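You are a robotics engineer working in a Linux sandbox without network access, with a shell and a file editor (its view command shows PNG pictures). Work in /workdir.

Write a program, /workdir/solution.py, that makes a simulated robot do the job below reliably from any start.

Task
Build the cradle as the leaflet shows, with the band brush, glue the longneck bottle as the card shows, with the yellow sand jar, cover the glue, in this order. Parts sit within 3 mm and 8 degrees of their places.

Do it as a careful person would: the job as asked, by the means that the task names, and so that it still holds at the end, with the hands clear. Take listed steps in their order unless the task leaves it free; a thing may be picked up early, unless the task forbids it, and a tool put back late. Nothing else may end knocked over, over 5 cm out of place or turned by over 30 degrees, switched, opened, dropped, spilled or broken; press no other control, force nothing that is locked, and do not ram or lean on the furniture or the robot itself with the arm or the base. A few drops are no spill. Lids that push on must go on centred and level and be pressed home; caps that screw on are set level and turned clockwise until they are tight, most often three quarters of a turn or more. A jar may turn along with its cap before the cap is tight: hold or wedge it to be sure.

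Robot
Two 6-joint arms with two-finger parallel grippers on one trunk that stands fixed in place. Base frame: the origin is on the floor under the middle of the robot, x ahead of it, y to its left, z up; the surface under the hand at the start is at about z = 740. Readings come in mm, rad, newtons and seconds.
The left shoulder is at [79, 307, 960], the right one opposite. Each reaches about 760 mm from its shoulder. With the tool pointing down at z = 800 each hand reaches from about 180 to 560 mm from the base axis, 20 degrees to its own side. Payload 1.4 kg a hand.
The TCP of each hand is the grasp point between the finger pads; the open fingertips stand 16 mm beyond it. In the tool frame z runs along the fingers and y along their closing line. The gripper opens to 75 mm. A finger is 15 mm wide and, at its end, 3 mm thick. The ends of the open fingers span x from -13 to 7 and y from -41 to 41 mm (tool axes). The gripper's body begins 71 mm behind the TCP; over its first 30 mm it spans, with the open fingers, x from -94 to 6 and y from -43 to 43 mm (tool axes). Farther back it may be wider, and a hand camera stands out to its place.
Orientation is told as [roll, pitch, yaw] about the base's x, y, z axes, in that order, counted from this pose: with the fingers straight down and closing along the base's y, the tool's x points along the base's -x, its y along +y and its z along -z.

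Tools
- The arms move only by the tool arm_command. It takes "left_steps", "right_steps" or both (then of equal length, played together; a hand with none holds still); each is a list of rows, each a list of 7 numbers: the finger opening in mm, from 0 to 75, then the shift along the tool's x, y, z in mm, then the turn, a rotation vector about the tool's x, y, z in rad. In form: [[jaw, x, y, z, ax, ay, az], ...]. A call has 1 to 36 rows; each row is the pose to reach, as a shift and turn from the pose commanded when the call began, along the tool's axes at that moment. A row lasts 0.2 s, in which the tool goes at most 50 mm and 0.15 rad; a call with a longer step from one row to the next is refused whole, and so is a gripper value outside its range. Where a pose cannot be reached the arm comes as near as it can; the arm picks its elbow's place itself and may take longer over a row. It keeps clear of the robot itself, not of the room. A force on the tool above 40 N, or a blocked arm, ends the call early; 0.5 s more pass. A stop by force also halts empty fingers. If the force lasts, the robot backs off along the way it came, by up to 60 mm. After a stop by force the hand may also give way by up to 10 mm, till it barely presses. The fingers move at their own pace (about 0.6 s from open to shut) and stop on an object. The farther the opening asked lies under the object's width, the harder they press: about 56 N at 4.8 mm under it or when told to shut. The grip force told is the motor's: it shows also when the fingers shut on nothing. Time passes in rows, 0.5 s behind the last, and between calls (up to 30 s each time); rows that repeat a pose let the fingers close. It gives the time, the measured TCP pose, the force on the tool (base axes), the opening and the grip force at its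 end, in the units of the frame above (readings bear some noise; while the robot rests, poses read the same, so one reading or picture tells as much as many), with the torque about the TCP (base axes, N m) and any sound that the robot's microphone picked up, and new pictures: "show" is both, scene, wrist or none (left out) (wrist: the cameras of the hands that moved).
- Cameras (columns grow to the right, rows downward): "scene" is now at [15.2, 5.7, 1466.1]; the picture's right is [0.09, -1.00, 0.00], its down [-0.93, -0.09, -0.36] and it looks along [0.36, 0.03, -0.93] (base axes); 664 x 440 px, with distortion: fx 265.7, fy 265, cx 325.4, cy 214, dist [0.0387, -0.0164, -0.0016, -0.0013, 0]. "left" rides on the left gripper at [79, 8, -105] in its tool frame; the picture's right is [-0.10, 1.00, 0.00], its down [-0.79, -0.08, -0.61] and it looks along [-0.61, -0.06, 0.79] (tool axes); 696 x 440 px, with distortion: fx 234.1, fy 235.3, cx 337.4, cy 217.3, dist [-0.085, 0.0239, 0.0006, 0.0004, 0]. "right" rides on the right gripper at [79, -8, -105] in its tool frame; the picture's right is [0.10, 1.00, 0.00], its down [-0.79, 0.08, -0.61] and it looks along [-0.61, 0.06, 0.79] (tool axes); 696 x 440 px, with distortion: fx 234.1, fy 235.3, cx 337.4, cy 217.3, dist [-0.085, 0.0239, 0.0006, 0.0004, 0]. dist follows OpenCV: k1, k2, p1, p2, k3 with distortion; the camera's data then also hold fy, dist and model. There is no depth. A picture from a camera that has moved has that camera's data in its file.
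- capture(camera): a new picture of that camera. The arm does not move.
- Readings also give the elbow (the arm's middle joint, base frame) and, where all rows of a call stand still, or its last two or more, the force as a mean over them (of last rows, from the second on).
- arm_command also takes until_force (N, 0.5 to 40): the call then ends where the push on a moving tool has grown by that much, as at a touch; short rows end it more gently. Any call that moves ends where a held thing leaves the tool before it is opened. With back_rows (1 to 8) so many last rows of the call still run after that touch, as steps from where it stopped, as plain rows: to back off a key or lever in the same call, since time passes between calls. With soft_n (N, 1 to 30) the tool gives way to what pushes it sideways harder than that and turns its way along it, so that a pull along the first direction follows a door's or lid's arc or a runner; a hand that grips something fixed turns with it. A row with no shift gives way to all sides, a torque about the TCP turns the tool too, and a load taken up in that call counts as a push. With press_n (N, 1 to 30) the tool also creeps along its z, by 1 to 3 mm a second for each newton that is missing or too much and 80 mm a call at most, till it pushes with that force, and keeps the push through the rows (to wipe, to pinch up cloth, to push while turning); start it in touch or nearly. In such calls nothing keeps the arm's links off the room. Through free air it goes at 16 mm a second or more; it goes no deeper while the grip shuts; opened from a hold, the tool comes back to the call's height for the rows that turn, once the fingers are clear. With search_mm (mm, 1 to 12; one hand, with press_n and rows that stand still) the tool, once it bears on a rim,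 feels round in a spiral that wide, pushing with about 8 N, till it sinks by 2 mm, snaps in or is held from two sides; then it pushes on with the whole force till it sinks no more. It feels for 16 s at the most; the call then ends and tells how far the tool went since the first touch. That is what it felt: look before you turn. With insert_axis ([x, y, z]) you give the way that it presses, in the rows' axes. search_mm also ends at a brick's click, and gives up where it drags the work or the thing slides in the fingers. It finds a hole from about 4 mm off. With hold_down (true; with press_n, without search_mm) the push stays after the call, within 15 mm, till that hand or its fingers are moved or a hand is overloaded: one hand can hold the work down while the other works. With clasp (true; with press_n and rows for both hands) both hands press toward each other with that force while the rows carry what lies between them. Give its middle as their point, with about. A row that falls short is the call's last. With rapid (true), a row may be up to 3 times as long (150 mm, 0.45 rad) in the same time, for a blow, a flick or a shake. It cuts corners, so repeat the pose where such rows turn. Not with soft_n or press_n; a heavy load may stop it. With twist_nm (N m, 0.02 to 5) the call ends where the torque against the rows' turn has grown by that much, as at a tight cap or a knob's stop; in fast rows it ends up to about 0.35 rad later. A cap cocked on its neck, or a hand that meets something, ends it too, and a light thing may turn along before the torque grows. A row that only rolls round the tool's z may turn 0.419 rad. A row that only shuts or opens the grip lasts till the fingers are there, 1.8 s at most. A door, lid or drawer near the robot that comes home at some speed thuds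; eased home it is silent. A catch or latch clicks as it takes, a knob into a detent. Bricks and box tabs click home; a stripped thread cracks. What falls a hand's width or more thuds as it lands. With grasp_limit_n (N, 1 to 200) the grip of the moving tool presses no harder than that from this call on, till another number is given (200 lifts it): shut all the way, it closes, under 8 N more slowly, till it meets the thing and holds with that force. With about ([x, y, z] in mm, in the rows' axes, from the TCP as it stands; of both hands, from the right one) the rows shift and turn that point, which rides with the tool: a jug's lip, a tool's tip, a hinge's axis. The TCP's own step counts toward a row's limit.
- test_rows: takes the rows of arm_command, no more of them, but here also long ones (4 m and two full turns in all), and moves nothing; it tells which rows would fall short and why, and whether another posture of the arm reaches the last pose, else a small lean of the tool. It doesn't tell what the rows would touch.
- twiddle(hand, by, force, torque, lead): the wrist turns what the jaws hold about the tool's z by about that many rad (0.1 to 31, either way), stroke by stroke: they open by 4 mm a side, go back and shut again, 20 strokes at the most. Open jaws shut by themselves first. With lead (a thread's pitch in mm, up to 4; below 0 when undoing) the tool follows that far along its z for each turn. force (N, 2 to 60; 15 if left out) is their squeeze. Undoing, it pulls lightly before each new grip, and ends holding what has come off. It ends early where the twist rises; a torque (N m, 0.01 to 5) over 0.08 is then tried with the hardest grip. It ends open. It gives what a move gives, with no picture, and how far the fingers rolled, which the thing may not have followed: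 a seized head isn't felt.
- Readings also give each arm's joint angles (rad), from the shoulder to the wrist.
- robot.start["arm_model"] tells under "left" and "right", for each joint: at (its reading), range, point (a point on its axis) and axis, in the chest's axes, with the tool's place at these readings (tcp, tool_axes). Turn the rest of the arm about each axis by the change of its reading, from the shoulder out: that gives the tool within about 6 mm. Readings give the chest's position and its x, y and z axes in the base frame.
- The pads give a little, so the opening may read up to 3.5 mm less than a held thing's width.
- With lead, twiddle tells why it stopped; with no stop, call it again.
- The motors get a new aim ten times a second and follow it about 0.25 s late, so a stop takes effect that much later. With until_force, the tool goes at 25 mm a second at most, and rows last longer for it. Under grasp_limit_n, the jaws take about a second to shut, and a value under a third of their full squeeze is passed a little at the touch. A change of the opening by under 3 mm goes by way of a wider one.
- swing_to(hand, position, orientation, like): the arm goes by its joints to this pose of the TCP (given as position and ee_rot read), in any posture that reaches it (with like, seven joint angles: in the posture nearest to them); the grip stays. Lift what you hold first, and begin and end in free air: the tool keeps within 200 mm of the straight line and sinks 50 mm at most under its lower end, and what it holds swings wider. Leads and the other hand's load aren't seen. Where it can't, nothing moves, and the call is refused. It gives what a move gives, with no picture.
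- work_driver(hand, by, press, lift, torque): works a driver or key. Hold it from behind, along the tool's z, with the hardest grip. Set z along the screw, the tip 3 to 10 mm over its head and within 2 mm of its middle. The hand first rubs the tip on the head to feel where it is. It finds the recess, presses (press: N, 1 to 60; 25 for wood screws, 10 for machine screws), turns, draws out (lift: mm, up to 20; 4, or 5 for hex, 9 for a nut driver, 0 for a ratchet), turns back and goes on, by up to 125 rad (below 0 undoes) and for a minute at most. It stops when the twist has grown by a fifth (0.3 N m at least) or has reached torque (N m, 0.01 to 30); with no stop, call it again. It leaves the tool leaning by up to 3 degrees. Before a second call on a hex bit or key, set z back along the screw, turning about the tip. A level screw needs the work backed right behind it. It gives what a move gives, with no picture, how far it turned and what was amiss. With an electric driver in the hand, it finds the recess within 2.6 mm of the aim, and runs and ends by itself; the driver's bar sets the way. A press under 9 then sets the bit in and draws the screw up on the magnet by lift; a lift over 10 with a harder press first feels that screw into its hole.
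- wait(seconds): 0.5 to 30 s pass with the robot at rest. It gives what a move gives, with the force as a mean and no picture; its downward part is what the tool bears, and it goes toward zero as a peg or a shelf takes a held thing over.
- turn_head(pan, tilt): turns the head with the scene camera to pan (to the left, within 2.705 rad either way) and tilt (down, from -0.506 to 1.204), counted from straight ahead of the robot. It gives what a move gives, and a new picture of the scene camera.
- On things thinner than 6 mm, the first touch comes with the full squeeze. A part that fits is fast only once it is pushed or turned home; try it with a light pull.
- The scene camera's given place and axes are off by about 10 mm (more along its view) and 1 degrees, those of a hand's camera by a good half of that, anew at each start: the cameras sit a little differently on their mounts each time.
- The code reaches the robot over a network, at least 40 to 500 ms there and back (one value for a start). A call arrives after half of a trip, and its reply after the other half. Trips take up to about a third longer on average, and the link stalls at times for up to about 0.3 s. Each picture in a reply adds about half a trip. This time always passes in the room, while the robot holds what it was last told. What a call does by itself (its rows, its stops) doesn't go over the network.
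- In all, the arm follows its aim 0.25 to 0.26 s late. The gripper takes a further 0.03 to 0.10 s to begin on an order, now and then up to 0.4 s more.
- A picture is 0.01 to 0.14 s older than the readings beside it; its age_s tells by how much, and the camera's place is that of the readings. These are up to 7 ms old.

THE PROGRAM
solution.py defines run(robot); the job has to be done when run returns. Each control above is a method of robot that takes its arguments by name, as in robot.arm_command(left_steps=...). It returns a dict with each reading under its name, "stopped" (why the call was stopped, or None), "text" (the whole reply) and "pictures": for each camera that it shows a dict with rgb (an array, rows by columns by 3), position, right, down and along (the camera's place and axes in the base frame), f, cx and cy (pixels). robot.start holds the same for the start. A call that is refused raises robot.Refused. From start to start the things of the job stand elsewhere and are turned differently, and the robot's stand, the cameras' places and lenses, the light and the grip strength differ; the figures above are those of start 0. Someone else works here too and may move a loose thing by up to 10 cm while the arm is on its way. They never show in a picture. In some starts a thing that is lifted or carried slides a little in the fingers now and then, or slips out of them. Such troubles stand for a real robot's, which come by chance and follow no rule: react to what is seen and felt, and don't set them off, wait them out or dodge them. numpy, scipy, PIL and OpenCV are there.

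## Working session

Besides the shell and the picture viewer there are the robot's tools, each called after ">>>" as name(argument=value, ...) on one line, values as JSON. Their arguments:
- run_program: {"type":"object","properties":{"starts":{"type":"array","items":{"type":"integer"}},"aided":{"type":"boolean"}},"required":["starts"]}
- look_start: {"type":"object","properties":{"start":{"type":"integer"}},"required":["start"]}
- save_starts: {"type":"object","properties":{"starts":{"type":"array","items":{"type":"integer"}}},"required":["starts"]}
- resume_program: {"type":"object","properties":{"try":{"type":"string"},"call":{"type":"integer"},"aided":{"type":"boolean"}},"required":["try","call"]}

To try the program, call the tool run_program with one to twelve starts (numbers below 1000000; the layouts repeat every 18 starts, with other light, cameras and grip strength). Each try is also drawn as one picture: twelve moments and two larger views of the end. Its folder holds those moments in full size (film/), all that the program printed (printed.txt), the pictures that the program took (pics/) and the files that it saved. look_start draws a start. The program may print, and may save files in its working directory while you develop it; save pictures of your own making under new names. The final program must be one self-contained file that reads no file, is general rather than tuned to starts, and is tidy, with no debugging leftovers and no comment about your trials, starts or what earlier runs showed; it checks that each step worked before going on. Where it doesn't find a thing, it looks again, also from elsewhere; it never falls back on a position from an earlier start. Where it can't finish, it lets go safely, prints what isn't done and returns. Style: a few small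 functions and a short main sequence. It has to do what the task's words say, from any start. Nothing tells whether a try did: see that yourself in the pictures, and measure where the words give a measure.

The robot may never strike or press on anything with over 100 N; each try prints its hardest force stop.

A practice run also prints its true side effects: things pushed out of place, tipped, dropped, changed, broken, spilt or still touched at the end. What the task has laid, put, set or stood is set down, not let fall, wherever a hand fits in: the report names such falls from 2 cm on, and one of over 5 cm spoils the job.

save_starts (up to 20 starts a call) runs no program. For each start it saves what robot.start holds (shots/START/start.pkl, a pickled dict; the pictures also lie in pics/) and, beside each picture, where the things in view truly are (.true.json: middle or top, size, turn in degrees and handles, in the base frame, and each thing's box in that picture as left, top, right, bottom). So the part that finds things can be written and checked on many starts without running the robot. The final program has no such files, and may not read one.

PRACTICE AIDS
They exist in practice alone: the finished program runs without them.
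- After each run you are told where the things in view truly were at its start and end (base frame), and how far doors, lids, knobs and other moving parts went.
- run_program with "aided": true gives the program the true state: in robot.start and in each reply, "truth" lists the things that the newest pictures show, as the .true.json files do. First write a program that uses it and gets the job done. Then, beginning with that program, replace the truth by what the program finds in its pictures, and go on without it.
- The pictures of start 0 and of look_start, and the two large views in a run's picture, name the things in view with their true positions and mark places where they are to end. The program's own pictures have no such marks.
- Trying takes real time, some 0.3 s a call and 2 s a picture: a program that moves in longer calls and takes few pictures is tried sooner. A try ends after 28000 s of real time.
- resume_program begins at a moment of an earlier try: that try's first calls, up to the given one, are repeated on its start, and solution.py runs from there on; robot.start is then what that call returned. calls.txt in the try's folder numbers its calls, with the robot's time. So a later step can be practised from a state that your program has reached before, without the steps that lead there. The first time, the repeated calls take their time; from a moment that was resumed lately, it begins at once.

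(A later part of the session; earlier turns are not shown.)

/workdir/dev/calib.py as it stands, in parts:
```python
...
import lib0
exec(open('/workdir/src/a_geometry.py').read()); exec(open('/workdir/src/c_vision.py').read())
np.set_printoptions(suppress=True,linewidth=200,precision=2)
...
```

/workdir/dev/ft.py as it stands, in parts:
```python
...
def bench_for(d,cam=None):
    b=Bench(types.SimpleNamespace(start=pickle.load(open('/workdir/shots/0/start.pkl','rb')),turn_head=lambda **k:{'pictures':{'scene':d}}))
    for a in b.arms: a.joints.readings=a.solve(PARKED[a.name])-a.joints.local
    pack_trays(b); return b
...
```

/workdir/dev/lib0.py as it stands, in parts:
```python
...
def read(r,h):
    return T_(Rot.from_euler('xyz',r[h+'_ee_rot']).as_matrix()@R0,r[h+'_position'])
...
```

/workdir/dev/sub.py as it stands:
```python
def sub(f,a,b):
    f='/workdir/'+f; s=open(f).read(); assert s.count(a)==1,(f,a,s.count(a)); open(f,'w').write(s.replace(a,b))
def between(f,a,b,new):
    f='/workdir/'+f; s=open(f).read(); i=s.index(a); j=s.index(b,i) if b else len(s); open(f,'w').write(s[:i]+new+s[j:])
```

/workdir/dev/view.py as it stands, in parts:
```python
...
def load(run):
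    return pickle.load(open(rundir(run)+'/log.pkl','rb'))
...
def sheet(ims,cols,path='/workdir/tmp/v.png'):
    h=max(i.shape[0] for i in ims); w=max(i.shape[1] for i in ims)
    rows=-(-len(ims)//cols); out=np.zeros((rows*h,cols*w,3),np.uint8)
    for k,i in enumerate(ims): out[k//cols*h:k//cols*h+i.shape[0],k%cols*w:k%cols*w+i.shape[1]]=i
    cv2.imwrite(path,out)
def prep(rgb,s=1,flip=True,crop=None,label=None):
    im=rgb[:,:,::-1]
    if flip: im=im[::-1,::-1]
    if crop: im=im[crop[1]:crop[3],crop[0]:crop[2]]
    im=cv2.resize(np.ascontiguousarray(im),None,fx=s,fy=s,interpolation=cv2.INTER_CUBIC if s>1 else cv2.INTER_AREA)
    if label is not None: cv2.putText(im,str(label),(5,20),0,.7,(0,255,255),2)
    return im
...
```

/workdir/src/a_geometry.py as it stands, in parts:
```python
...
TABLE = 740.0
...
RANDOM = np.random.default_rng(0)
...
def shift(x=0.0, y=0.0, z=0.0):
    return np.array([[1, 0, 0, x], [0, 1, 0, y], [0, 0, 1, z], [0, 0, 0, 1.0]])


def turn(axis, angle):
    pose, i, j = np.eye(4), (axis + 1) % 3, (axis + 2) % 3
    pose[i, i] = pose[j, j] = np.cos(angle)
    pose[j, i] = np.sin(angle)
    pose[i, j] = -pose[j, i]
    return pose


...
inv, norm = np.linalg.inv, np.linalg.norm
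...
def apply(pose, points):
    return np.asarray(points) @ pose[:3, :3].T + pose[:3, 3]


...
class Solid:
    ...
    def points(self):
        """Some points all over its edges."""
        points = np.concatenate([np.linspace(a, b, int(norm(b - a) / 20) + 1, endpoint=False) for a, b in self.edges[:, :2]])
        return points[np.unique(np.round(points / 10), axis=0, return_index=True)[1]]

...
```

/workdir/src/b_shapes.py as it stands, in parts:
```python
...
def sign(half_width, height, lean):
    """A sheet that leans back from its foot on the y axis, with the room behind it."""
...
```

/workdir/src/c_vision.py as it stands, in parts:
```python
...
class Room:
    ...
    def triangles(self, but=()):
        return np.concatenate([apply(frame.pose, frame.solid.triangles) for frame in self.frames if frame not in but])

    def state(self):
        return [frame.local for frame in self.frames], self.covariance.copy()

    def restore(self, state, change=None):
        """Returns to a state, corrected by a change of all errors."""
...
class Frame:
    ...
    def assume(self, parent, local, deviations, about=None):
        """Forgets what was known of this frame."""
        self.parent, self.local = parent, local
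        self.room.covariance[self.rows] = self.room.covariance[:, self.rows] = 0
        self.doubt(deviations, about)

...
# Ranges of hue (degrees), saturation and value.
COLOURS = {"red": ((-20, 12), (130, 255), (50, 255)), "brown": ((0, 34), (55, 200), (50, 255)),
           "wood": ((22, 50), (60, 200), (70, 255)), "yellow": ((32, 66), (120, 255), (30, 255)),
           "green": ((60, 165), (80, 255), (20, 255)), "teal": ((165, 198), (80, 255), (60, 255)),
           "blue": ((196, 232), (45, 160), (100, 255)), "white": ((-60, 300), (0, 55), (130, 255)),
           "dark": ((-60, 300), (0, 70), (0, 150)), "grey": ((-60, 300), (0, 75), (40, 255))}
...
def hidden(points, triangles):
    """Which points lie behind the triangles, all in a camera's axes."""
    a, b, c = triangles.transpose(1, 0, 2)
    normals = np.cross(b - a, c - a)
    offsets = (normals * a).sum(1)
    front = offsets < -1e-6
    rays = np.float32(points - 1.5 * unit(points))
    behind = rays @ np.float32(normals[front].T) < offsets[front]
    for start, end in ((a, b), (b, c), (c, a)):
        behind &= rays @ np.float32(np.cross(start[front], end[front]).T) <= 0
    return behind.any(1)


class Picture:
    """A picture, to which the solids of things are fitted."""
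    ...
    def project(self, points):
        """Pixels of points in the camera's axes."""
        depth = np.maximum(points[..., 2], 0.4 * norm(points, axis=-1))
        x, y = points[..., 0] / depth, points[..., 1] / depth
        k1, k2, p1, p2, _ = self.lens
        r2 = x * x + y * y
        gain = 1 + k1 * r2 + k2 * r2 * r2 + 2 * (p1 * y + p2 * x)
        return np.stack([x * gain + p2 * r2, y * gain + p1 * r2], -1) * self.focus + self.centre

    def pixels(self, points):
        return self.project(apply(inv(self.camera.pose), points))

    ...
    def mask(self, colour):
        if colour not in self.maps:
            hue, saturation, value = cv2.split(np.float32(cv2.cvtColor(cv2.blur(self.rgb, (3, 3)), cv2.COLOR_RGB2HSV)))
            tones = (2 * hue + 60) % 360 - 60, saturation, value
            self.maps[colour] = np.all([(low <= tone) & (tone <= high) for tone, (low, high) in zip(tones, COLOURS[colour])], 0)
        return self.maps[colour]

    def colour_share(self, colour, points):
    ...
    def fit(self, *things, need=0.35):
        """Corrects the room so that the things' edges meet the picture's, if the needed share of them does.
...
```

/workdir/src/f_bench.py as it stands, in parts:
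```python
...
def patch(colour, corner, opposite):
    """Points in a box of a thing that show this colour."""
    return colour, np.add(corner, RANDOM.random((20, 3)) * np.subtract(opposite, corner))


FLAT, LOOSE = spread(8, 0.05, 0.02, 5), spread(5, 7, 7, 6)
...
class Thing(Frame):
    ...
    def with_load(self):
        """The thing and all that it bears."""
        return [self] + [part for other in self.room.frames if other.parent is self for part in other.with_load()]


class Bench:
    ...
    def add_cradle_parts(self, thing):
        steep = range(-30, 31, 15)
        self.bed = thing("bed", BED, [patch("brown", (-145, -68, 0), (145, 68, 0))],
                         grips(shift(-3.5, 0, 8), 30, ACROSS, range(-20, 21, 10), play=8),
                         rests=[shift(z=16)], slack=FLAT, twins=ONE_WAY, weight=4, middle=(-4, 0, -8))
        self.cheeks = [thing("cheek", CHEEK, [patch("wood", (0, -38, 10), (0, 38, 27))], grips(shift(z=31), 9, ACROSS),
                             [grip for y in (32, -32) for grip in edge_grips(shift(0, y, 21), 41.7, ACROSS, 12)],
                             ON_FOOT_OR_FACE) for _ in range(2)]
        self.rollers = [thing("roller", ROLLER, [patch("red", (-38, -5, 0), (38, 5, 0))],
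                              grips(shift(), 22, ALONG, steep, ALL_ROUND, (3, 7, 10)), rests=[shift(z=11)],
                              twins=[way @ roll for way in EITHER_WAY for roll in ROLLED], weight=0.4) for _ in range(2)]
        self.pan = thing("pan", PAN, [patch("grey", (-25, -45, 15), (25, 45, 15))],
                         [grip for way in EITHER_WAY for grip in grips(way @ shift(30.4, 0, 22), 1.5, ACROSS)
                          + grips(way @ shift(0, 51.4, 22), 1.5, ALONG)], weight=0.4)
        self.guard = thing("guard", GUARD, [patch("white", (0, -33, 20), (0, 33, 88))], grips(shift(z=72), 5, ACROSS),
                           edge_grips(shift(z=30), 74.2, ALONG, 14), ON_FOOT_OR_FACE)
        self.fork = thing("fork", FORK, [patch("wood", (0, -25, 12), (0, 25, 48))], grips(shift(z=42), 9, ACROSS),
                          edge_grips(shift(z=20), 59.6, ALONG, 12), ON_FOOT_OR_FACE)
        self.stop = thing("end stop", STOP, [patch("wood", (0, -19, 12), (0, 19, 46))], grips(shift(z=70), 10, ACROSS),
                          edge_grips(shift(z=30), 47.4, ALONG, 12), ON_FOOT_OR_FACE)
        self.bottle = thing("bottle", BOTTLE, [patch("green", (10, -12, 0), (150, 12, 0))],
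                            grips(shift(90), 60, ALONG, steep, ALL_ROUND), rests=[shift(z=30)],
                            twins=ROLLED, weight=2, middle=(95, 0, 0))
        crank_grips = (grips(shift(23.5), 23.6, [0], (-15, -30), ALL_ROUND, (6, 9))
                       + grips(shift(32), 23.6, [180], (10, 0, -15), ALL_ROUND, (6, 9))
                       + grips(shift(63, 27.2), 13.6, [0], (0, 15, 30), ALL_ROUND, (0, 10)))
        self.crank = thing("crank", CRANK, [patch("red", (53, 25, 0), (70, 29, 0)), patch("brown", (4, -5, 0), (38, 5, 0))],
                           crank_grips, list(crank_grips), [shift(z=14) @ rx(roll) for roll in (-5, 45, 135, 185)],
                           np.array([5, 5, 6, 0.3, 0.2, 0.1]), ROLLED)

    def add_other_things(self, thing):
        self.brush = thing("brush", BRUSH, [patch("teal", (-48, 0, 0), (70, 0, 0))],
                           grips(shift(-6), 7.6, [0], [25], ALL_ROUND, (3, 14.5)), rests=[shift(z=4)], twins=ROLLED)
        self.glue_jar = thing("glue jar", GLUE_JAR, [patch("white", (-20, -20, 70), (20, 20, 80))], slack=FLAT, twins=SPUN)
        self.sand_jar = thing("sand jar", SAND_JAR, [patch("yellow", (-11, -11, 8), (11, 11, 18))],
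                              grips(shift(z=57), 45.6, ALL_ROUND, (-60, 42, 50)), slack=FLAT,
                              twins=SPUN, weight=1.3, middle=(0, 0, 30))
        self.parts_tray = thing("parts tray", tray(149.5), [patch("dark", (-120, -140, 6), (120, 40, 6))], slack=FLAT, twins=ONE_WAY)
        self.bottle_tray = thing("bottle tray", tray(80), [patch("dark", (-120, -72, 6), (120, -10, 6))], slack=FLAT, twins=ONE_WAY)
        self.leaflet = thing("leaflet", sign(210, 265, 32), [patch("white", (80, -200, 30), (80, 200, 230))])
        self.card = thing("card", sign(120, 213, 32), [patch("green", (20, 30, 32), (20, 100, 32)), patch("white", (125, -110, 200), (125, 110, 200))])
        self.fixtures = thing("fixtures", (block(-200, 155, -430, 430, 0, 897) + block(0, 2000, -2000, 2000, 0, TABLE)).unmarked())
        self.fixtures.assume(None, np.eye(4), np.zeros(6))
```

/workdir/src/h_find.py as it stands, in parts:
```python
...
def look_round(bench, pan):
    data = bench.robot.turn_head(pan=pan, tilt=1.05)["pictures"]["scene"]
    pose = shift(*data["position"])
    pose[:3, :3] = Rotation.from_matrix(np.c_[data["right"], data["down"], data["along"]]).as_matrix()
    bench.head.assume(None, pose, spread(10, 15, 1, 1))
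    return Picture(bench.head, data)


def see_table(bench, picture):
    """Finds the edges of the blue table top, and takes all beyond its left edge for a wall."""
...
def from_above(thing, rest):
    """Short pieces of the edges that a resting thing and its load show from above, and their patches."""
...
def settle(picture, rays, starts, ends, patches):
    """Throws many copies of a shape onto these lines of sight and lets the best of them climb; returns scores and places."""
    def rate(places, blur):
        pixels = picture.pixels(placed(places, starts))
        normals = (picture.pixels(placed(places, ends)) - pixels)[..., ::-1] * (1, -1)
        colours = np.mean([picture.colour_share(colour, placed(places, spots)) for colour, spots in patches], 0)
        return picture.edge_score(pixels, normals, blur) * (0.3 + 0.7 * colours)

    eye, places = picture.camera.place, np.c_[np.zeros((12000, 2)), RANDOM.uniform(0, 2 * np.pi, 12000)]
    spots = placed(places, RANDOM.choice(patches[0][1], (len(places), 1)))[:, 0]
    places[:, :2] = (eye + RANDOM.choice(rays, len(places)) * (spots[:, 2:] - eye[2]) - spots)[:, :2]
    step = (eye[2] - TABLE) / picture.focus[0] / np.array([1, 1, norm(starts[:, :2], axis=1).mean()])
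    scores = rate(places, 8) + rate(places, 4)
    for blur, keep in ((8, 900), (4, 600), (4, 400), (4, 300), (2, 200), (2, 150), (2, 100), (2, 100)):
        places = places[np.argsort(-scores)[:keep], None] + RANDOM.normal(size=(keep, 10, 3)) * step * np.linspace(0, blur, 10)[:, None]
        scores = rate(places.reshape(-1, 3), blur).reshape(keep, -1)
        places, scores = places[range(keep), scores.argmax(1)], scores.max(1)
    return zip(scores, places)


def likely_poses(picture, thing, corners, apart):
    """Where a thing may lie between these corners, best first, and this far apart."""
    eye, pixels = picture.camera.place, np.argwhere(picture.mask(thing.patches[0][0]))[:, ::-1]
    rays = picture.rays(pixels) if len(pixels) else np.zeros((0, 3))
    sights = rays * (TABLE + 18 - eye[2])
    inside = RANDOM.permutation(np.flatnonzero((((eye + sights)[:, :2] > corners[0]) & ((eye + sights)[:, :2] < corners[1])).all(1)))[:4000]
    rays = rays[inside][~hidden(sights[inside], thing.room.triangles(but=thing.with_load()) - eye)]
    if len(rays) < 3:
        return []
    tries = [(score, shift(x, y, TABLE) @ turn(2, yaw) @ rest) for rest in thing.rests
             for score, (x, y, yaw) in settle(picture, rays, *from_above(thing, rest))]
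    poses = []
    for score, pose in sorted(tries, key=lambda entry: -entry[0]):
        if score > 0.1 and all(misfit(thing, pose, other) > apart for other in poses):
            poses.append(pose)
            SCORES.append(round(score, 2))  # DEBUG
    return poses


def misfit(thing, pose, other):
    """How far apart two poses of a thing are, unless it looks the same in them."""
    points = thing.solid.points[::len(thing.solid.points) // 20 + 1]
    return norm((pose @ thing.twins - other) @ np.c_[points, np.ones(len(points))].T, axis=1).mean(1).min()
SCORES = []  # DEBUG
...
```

View /workdir/tmp/v.png

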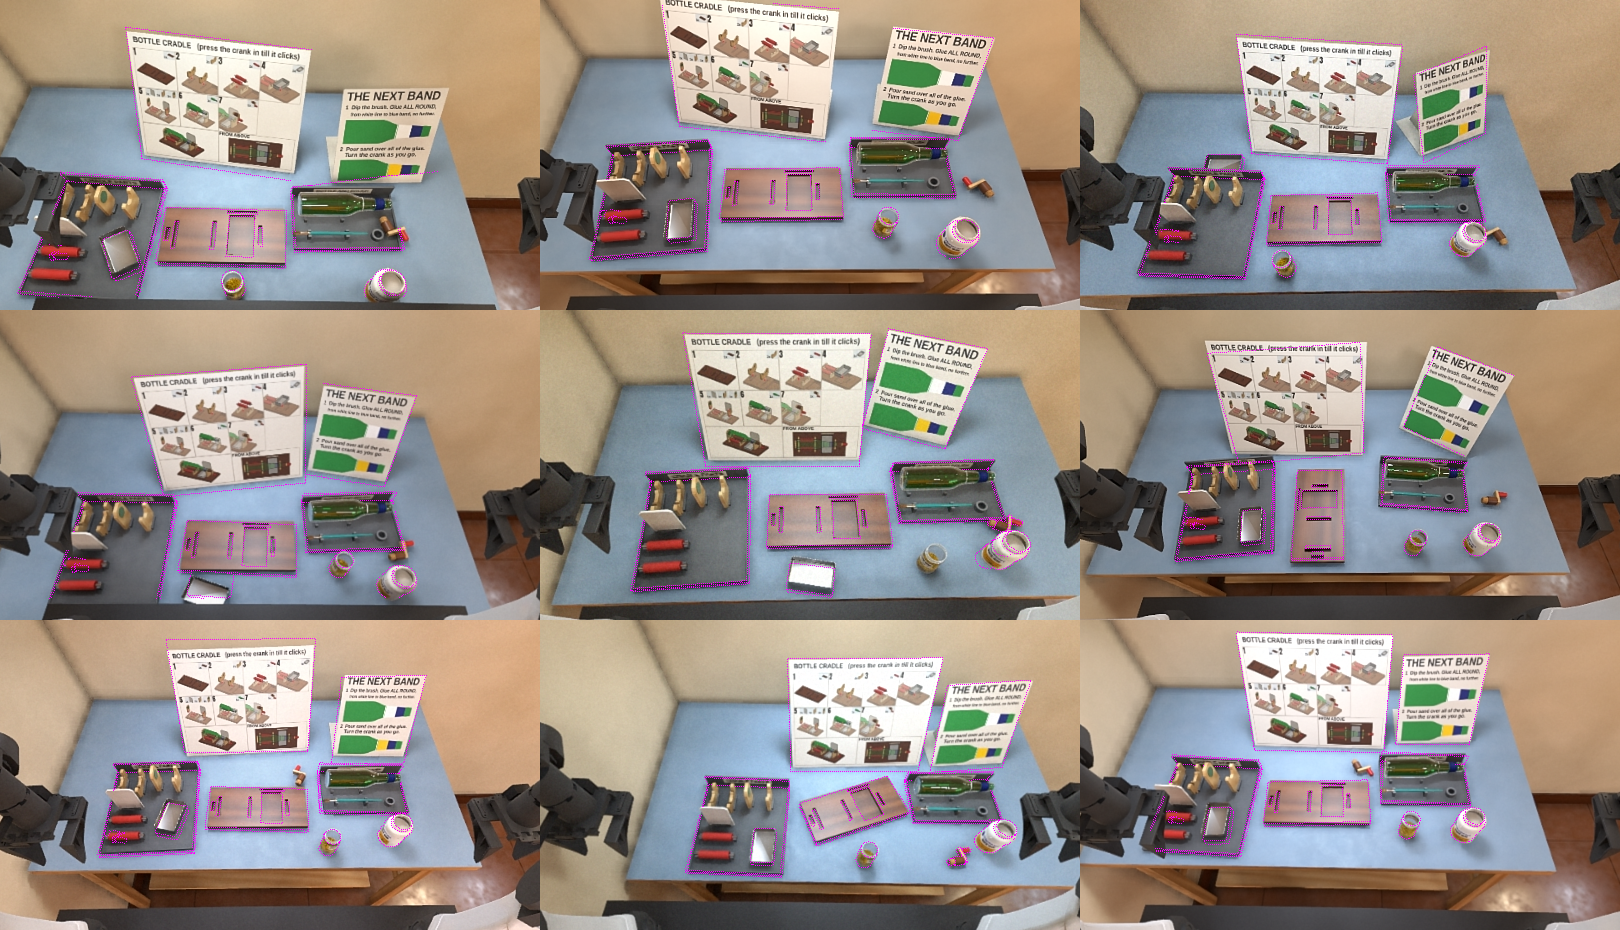

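```bash
cd /workdir && python3 - <<'E'
exec(open('dev/ft.py').read())
ims=[]
for f in sorted(glob.glob('/workdir/runs/029_*/views.pkl')):
    v=pickle.load(open(f,'rb'))[1]; b=bench_for(v[1]); p=look_round(b,0); col=[]
    for n in ('crank cork','yellow sand jar'):
        c=[t for t in v[3] if t['name']==n][0]['centre']; x,y=p.pixels(np.array(c)).astype(int); sl=slice(y-22,y+22),slice(x-22,x+22)
        m=np.zeros_like(p.rgb)
        for k,cc in (('brown',(120,60,0)),('wood',(230,200,150)),('red',(255,0,0)),('yellow',(255,255,0))): m[p.mask(k)]=cc
        col+=[prep(p.rgb[sl],4,False),prep(m[sl],4,False)]
    ims.append(np.concatenate(col))
sheet(ims,9)
E
```

```text
(no output)
```

View /workdir/tmp/v.png

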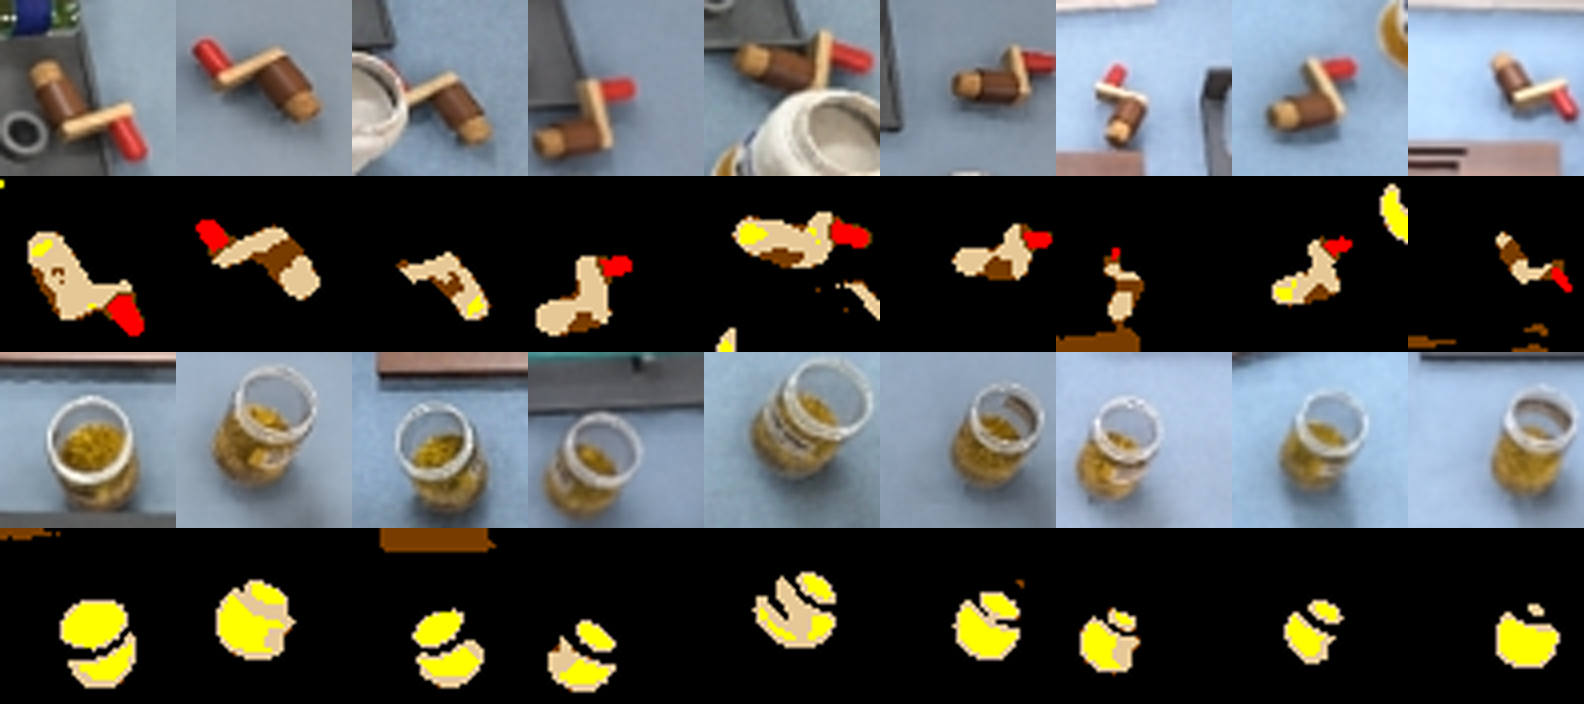

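```bash
cd /workdir && python3 - <<'E'
exec(open('dev/sub.py').read())
sub('src/c_vision.py','"yellow": ((32, 66), (120, 255)','"yellow": ((32, 66), (85, 255)')
sub('src/c_vision.py','"red": ((-20, 12), (130, 255)','"red": ((-20, 10), (110, 255)')
sub('src/c_vision.py','"white": ((-60, 300), (0, 55), (130, 255))','"white": ((-60, 300), (0, 60), (120, 255))')
sub('src/c_vision.py','''        depth = np.maximum(points[..., 2], 0.4 * norm(points, axis=-1))
        x, y = points[..., 0] / depth, points[..., 1] / depth
''','''        x, y, z = np.moveaxis(points, -1, 0)
        depth = np.maximum(z, 0.4 * np.sqrt(x * x + y * y) + 1e-6)
        x, y = x / depth, y / depth
''')
f='src/f_bench.py'
sub(f,'''[patch("red", (53, 25, 0), (70, 29, 0)), patch("brown", (4, -5, 0), (38, 5, 0))],''','''[patch("brown", (17, -6, 0), (38, 6, 0)), patch("wood", (43, 0, 0), (46, 30, 0)),
                                            patch("red", (53, 25, 0), (70, 29, 0))],''')
sub(f,'''[patch("green", (20, 30, 32), (20, 100, 32)), patch("white", (125, -110, 200), (125, 110, 200))]''','''[patch("green", (0.62 * z, 30, z), (0.62 * z, 100, z)) for z in (32, 120)]''')
f='src/h_find.py'
sub(f,'(0.3 + 0.7 * colours)','(0.15 + colours ** 2)')
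between(f,'def likely_poses','def misfit','''def likely_poses(bench, picture, thing, corners, apart):
    """Where a thing may lie between these corners, best first, and this far apart."""
    eye, (colour, spots) = picture.camera.place, thing.patches[0]
    known = bench.room.triangles(but=(bench.bed, bench.parts_tray, bench.bottle_tray, *thing.with_load())) - eye

    def open_rays(pixels):
        """The lines of sight that reach the table between the corners and meet no known thing."""
        rays = picture.rays(pixels) if len(pixels) else np.zeros((0, 3))
        sights = rays * (TABLE + 1 - eye[2])
        places = (eye + sights)[:, :2]
        return rays[((places > corners[0]) & (places < corners[1])).all(1) & ~hidden(sights, known)]

    rays = open_rays(RANDOM.permutation(np.argwhere(picture.mask(colour)))[:12000, ::-1])
    tries = [(score, shift(x, y, TABLE) @ turn(2, yaw) @ rest) for rest in thing.rests if len(rays)
             for score, (x, y, yaw) in settle(picture, rays, *from_above(thing, rest))]
    poses = []
    for score, pose in sorted(tries, key=lambda entry: -entry[0]):
        if (score > 0.15 and len(poses) < 5 and all(misfit(thing, pose, other) > apart for other in poses)
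                and len(open_rays(picture.pixels(apply(pose, spots)))) > 0.4 * len(spots)):
            poses.append(pose)
            SCORES.append(round(score, 2))  # DEBUG
    return poses


''')
sub('src/c_vision.py','''    behind = rays @ np.float32(normals[front].T) < offsets[front]
    for start, end in ((a, b), (b, c), (c, a)):
        behind &= rays @ np.float32(np.cross(start[front], end[front]).T) <= 0
    return behind.any(1)''','''    behind = rays @ np.float32(normals[front].T) < np.float32(offsets[front])
    for start, end in ((a, b), (b, c), (c, a)):
        behind &= rays @ np.float32(np.cross(start[front], end[front]).T) <= 0
    return behind.any(1)''')
E
python3 dev/ft.py 1 | cut -d'|' -f2- ; python3 - <<'E'
exec(open('dev/ft.py').read())
R={}
for f in sorted(glob.glob('/workdir/runs/029_*/views.pkl')):
    v=pickle.load(open(f,'rb'))[1]; b=bench_for(v[1]); p=look_round(b,0); see_table(b,p)
    for th in (b.leaflet,b.card,b.bed): th.assume(None,likely_poses(b,p,th,b.table_corners,30)[0],FLAT*2)
    p.fit(b.bed); st=b.room.state()
    for th,w,H in ((b.leaflet,210,(250,257,265)),(b.card,120,(200,207,213))):
        for h in H:
            for lean in (20,25,30,35):
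                th.solid=sign(w,h,lean); b.room.restore(st); R.setdefault((th.name,h,lean),[]).append(p.fit(th,need=0))
for k,v in R.items(): print(k,round(np.mean(v),2),end='; ')
E
```

```text
('leaflet', 250, 20) 0.57; ('leaflet', 250, 25) 0.78; ('leaflet', 250, 30) 0.82; ('leaflet', 250, 35) 0.82; ('leaflet', 257, 20) 0.62; ('leaflet', 257, 25) 0.8; ('leaflet', 257, 30) 0.89; ('leaflet', 257, 35) 0.7; ('leaflet', 265, 20) 0.66; ('leaflet', 265, 25) 0.77; ('leaflet', 265, 30) 0.86; ('leaflet', 265, 35) 0.68; ('card', 200, 20) 0.62; ('card', 200, 25) 0.62; ('card', 200, 30) 0.75; ('card', 200, 35) 0.8; ('card', 207, 20) 0.62; ('card', 207, 25) 0.65; ('card', 207, 30) 0.84; ('card', 207, 35) 0.75; ('card', 213, 20) 0.61; ('card', 213, 25) 0.7; ('card', 213, 30) 0.76; ('card', 213, 35) 0.7; Traceback (most recent call last):
  File "/workdir/dev/ft.py", line 30, in <module>
    v=pickle.load(open(f,'rb'))[1]; b,p,things=head_pass(v[1],v[3]); ims.append(overlay(p,things)[:310,60:600])
                                               ~~~~~~~~~^^^^^^^^^^^
  File "/workdir/dev/ft.py", line 23, in head_pass
    SCORES.clear(); P=likely_poses(p,th,b.table_corners,30)
                      ~~~~~~~~~~~~^^^^^^^^^^^^^^^^^^^^^^^^^
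TypeError: likely_poses() missing 1 required positional argument: 'apart'
```

```bash
cd /workdir && sed -i 's/sign(210, 265, 32)/sign(210, 260, 30)/; s/sign(120, 213, 32)/sign(120, 208, 30)/; s/0.62 \* z/0.58 * z/g' src/f_bench.py && sed -i 's/likely_poses(p,th/likely_poses(b,p,th/' dev/ft.py && python3 dev/ft.py 1 | cut -d'|' -f2- 
```

```text
 le [474,79,175] 63/61 | ca [488,-294,2] 87 | be (353,88) 26/26 | pa (10,-1) 57/23 | bo (14,-1) 64/42 | gl 10 76/43 | sa 0 78 | cr 588 36/32 | pa 17 80/66
 le [419,-61,-171] 63/61 | ca [671,-313,-12] 93 | be (5,2) 52/46 | pa (3,0) 54/25 | bo (12,-2) 52/40 | gl 624 45/41 | sa 442 34 | cr 745 35/35 | pa 8 90/73
 le [600,82,-7] 82/51 | ca [650,-339,26] 92 | be (8,1) 25/24 | pa (15,0) 63/26 | bo (13,-1) 71/43 | gl 8 79 | sa 8 65 | cr 23 30/25 | pa 16 87/71
 le [530,90,6] 76/61 | ca [560,-245,-10] 92 | be (400,81) 26/22 | pa (16,0) 63/30 | bo (28,0) 69/46 | gl 25 76 | sa 33 53 | cr 27 53/28 | pa 12 78/72
 le [599,51,5] 66/49 | ca [689,-285,-19] 95 | be (10,1) 36/21 | pa (18,0) 65/27 | bo (21,0) 67/51 | gl 21 79 | sa 16 46 | cr 21 57/28 | pa 12 87/74
 le [655,147,3] 61/60 | ca [734,-319,-30] 88 | be (343,-170) 32/31 | pa (6,0) 51/28 | bo (28,-1) 64/34 | gl 28 83 | sa 16 69 | cr 32 54/34 | pa 6 88/74
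 le [699,71,2] 70/64 | ca [689,-345,1] 88 | be (19,5) 47/36 | pa (16,0) 63/34 | bo (33,0) 64/39 | gl 28 79 | sa 25 54 | cr 26 48/33 | pa 25 82/75
 le [652,-165,1] 90/67 | ca [655,-536,4] 97 | be (28,176) 36/28 | pa (4,-1) 72/35 | bo (6,0) 68/43 | gl 6 76 | sa 5 50 | cr 8 51/26 | pa 7 78/70
 le [720,82,3] 79/68 | ca [742,-292,2] 97 | be (22,4) 38/31 | pa (33,0) 49/31 | bo [576,-231,-93] 59/42 | gl 21 81 | sa 20 70 | cr 23 46/30 | pa 32 85/75
132.654191403
```

```bash
cd /workdir && python3 - <<'E'
exec(open('dev/sub.py').read())
f='src/c_vision.py'
sub(f,'"brown": ((0, 34), (55, 200)','"brown": ((-6, 34), (32, 200)')
sub(f,'"blue": ((196, 232), (45, 160)','"blue": ((196, 236), (28, 160)')
sub(f,'''        return self.maps[colour]
''','''        return self.maps[colour] if colour == "blue" else self.maps[colour] & ~self.mask("blue")
''')
sub('src/f_bench.py','[patch("white", (80, -200, 30), (80, 200, 230))]','[patch("white", (0.58 * z, -200, z), (0.58 * z, 200, z)) for z in (12, 250)]')
sub('src/h_find.py','(2, 100), (2, 100))','(1, 100), (1, 100))')
E
python3 dev/ft.py 1 | cut -d'|' -f2- ; python3 - <<'E'
exec(open('dev/ft.py').read())
ims=[]
for k,f in enumerate(sorted(glob.glob('/workdir/runs/029_*/views.pkl'))):
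  for i in (1,7) if k in (0,1,3,5,6,8) else ():
    v=pickle.load(open(f,'rb'))[i]; b=bench_for(v[1]); p=Picture(b.head,v[1])
    m=np.zeros_like(p.rgb)
    for k2,cc in (('dark',(90,90,90)),('white',(255,255,255)),('blue',(0,0,255)),('brown',(120,60,0)),('red',(255,0,0)),('green',(0,255,0)),('teal',(0,255,255))): m[p.mask(k2)]=cc
    m[p.mask('white')&p.mask('brown')]=(255,200,200)
    ims.append(prep(m,.5,i>3))
sheet(ims,4)
E
```

```text
 le [550,133,-9] 85/47 | ca [488,-293,2] 74 | be (10,0) 69/46 | pa (9,-1) 47/19 | bo (14,0) 53/40 | gl 9 61 | sa 3 65 | cr 11 49/23 | pa 17 65/63
 le [654,156,-9] 62/39 | ca [670,-313,-11] 82 | be (8,0) 80/51 | pa (5,0) 45/19 | bo (12,-1) 55/42 | gl 11 45 | sa 10 53 | cr 9 49/32 | pa 9 78/66
 le [605,84,-5] 88/49 | ca [650,-339,27] 80 | be (15,0) 45/40 | pa (16,0) 46/24 | bo (17,0) 52/34 | gl 8 63 | sa 12 49 | cr 23 23/20 | pa 17 74/56
 le [530,93,6] 82/51 | ca [558,-245,-9] 78 | be (22,0) 56/35 | pa (15,0) 53/22 | bo (30,0) 53/32 | gl 23 64 | sa 31 36 | cr 28 37/21 | pa 18 62/55
 le [595,61,0] 91/49 | ca [689,-285,-19] 86 | be (13,0) 77/48 | pa (17,0) 56/21 | bo (23,0) 51/33 | gl 23 65 | sa 14 33 | cr 21 43/24 | pa 12 74/57
 le [654,151,1] 62/53 | ca [735,-319,-32] 71 | be (9,0) 69 | pa (3,0) 36/22 | bo (19,0) 46/33 | gl 28 70 | sa 16 53 | cr 33 37/28 | pa 5 78/66
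 le [700,63,4] 73/46 | ca [691,-347,2] 76 | be (21,1) 66/56 | pa (18,0) 56/24 | bo (29,0) 59/35 | gl 27 65 | sa 24 39 | cr 28 34/28 | pa 26 71
 le [651,-165,1] 91/64 | ca [656,-535,3] 89 | be (8,-178) 37/35 | pa (7,-2) 53/22 | bo (6,1) 46/28 | gl 6 61 | sa 7 30 | cr 9 37/18 | pa 7 67/62
 le [720,90,-2] 87/64 | ca [742,-287,0] 88 | be (24,-3) 59/53 | pa (33,-1) 40/21 | bo [573,-235,-92] 44/28 | gl 23 67 | sa 20 55 | cr 23 36/26 | pa 32 73
126.791547928
```

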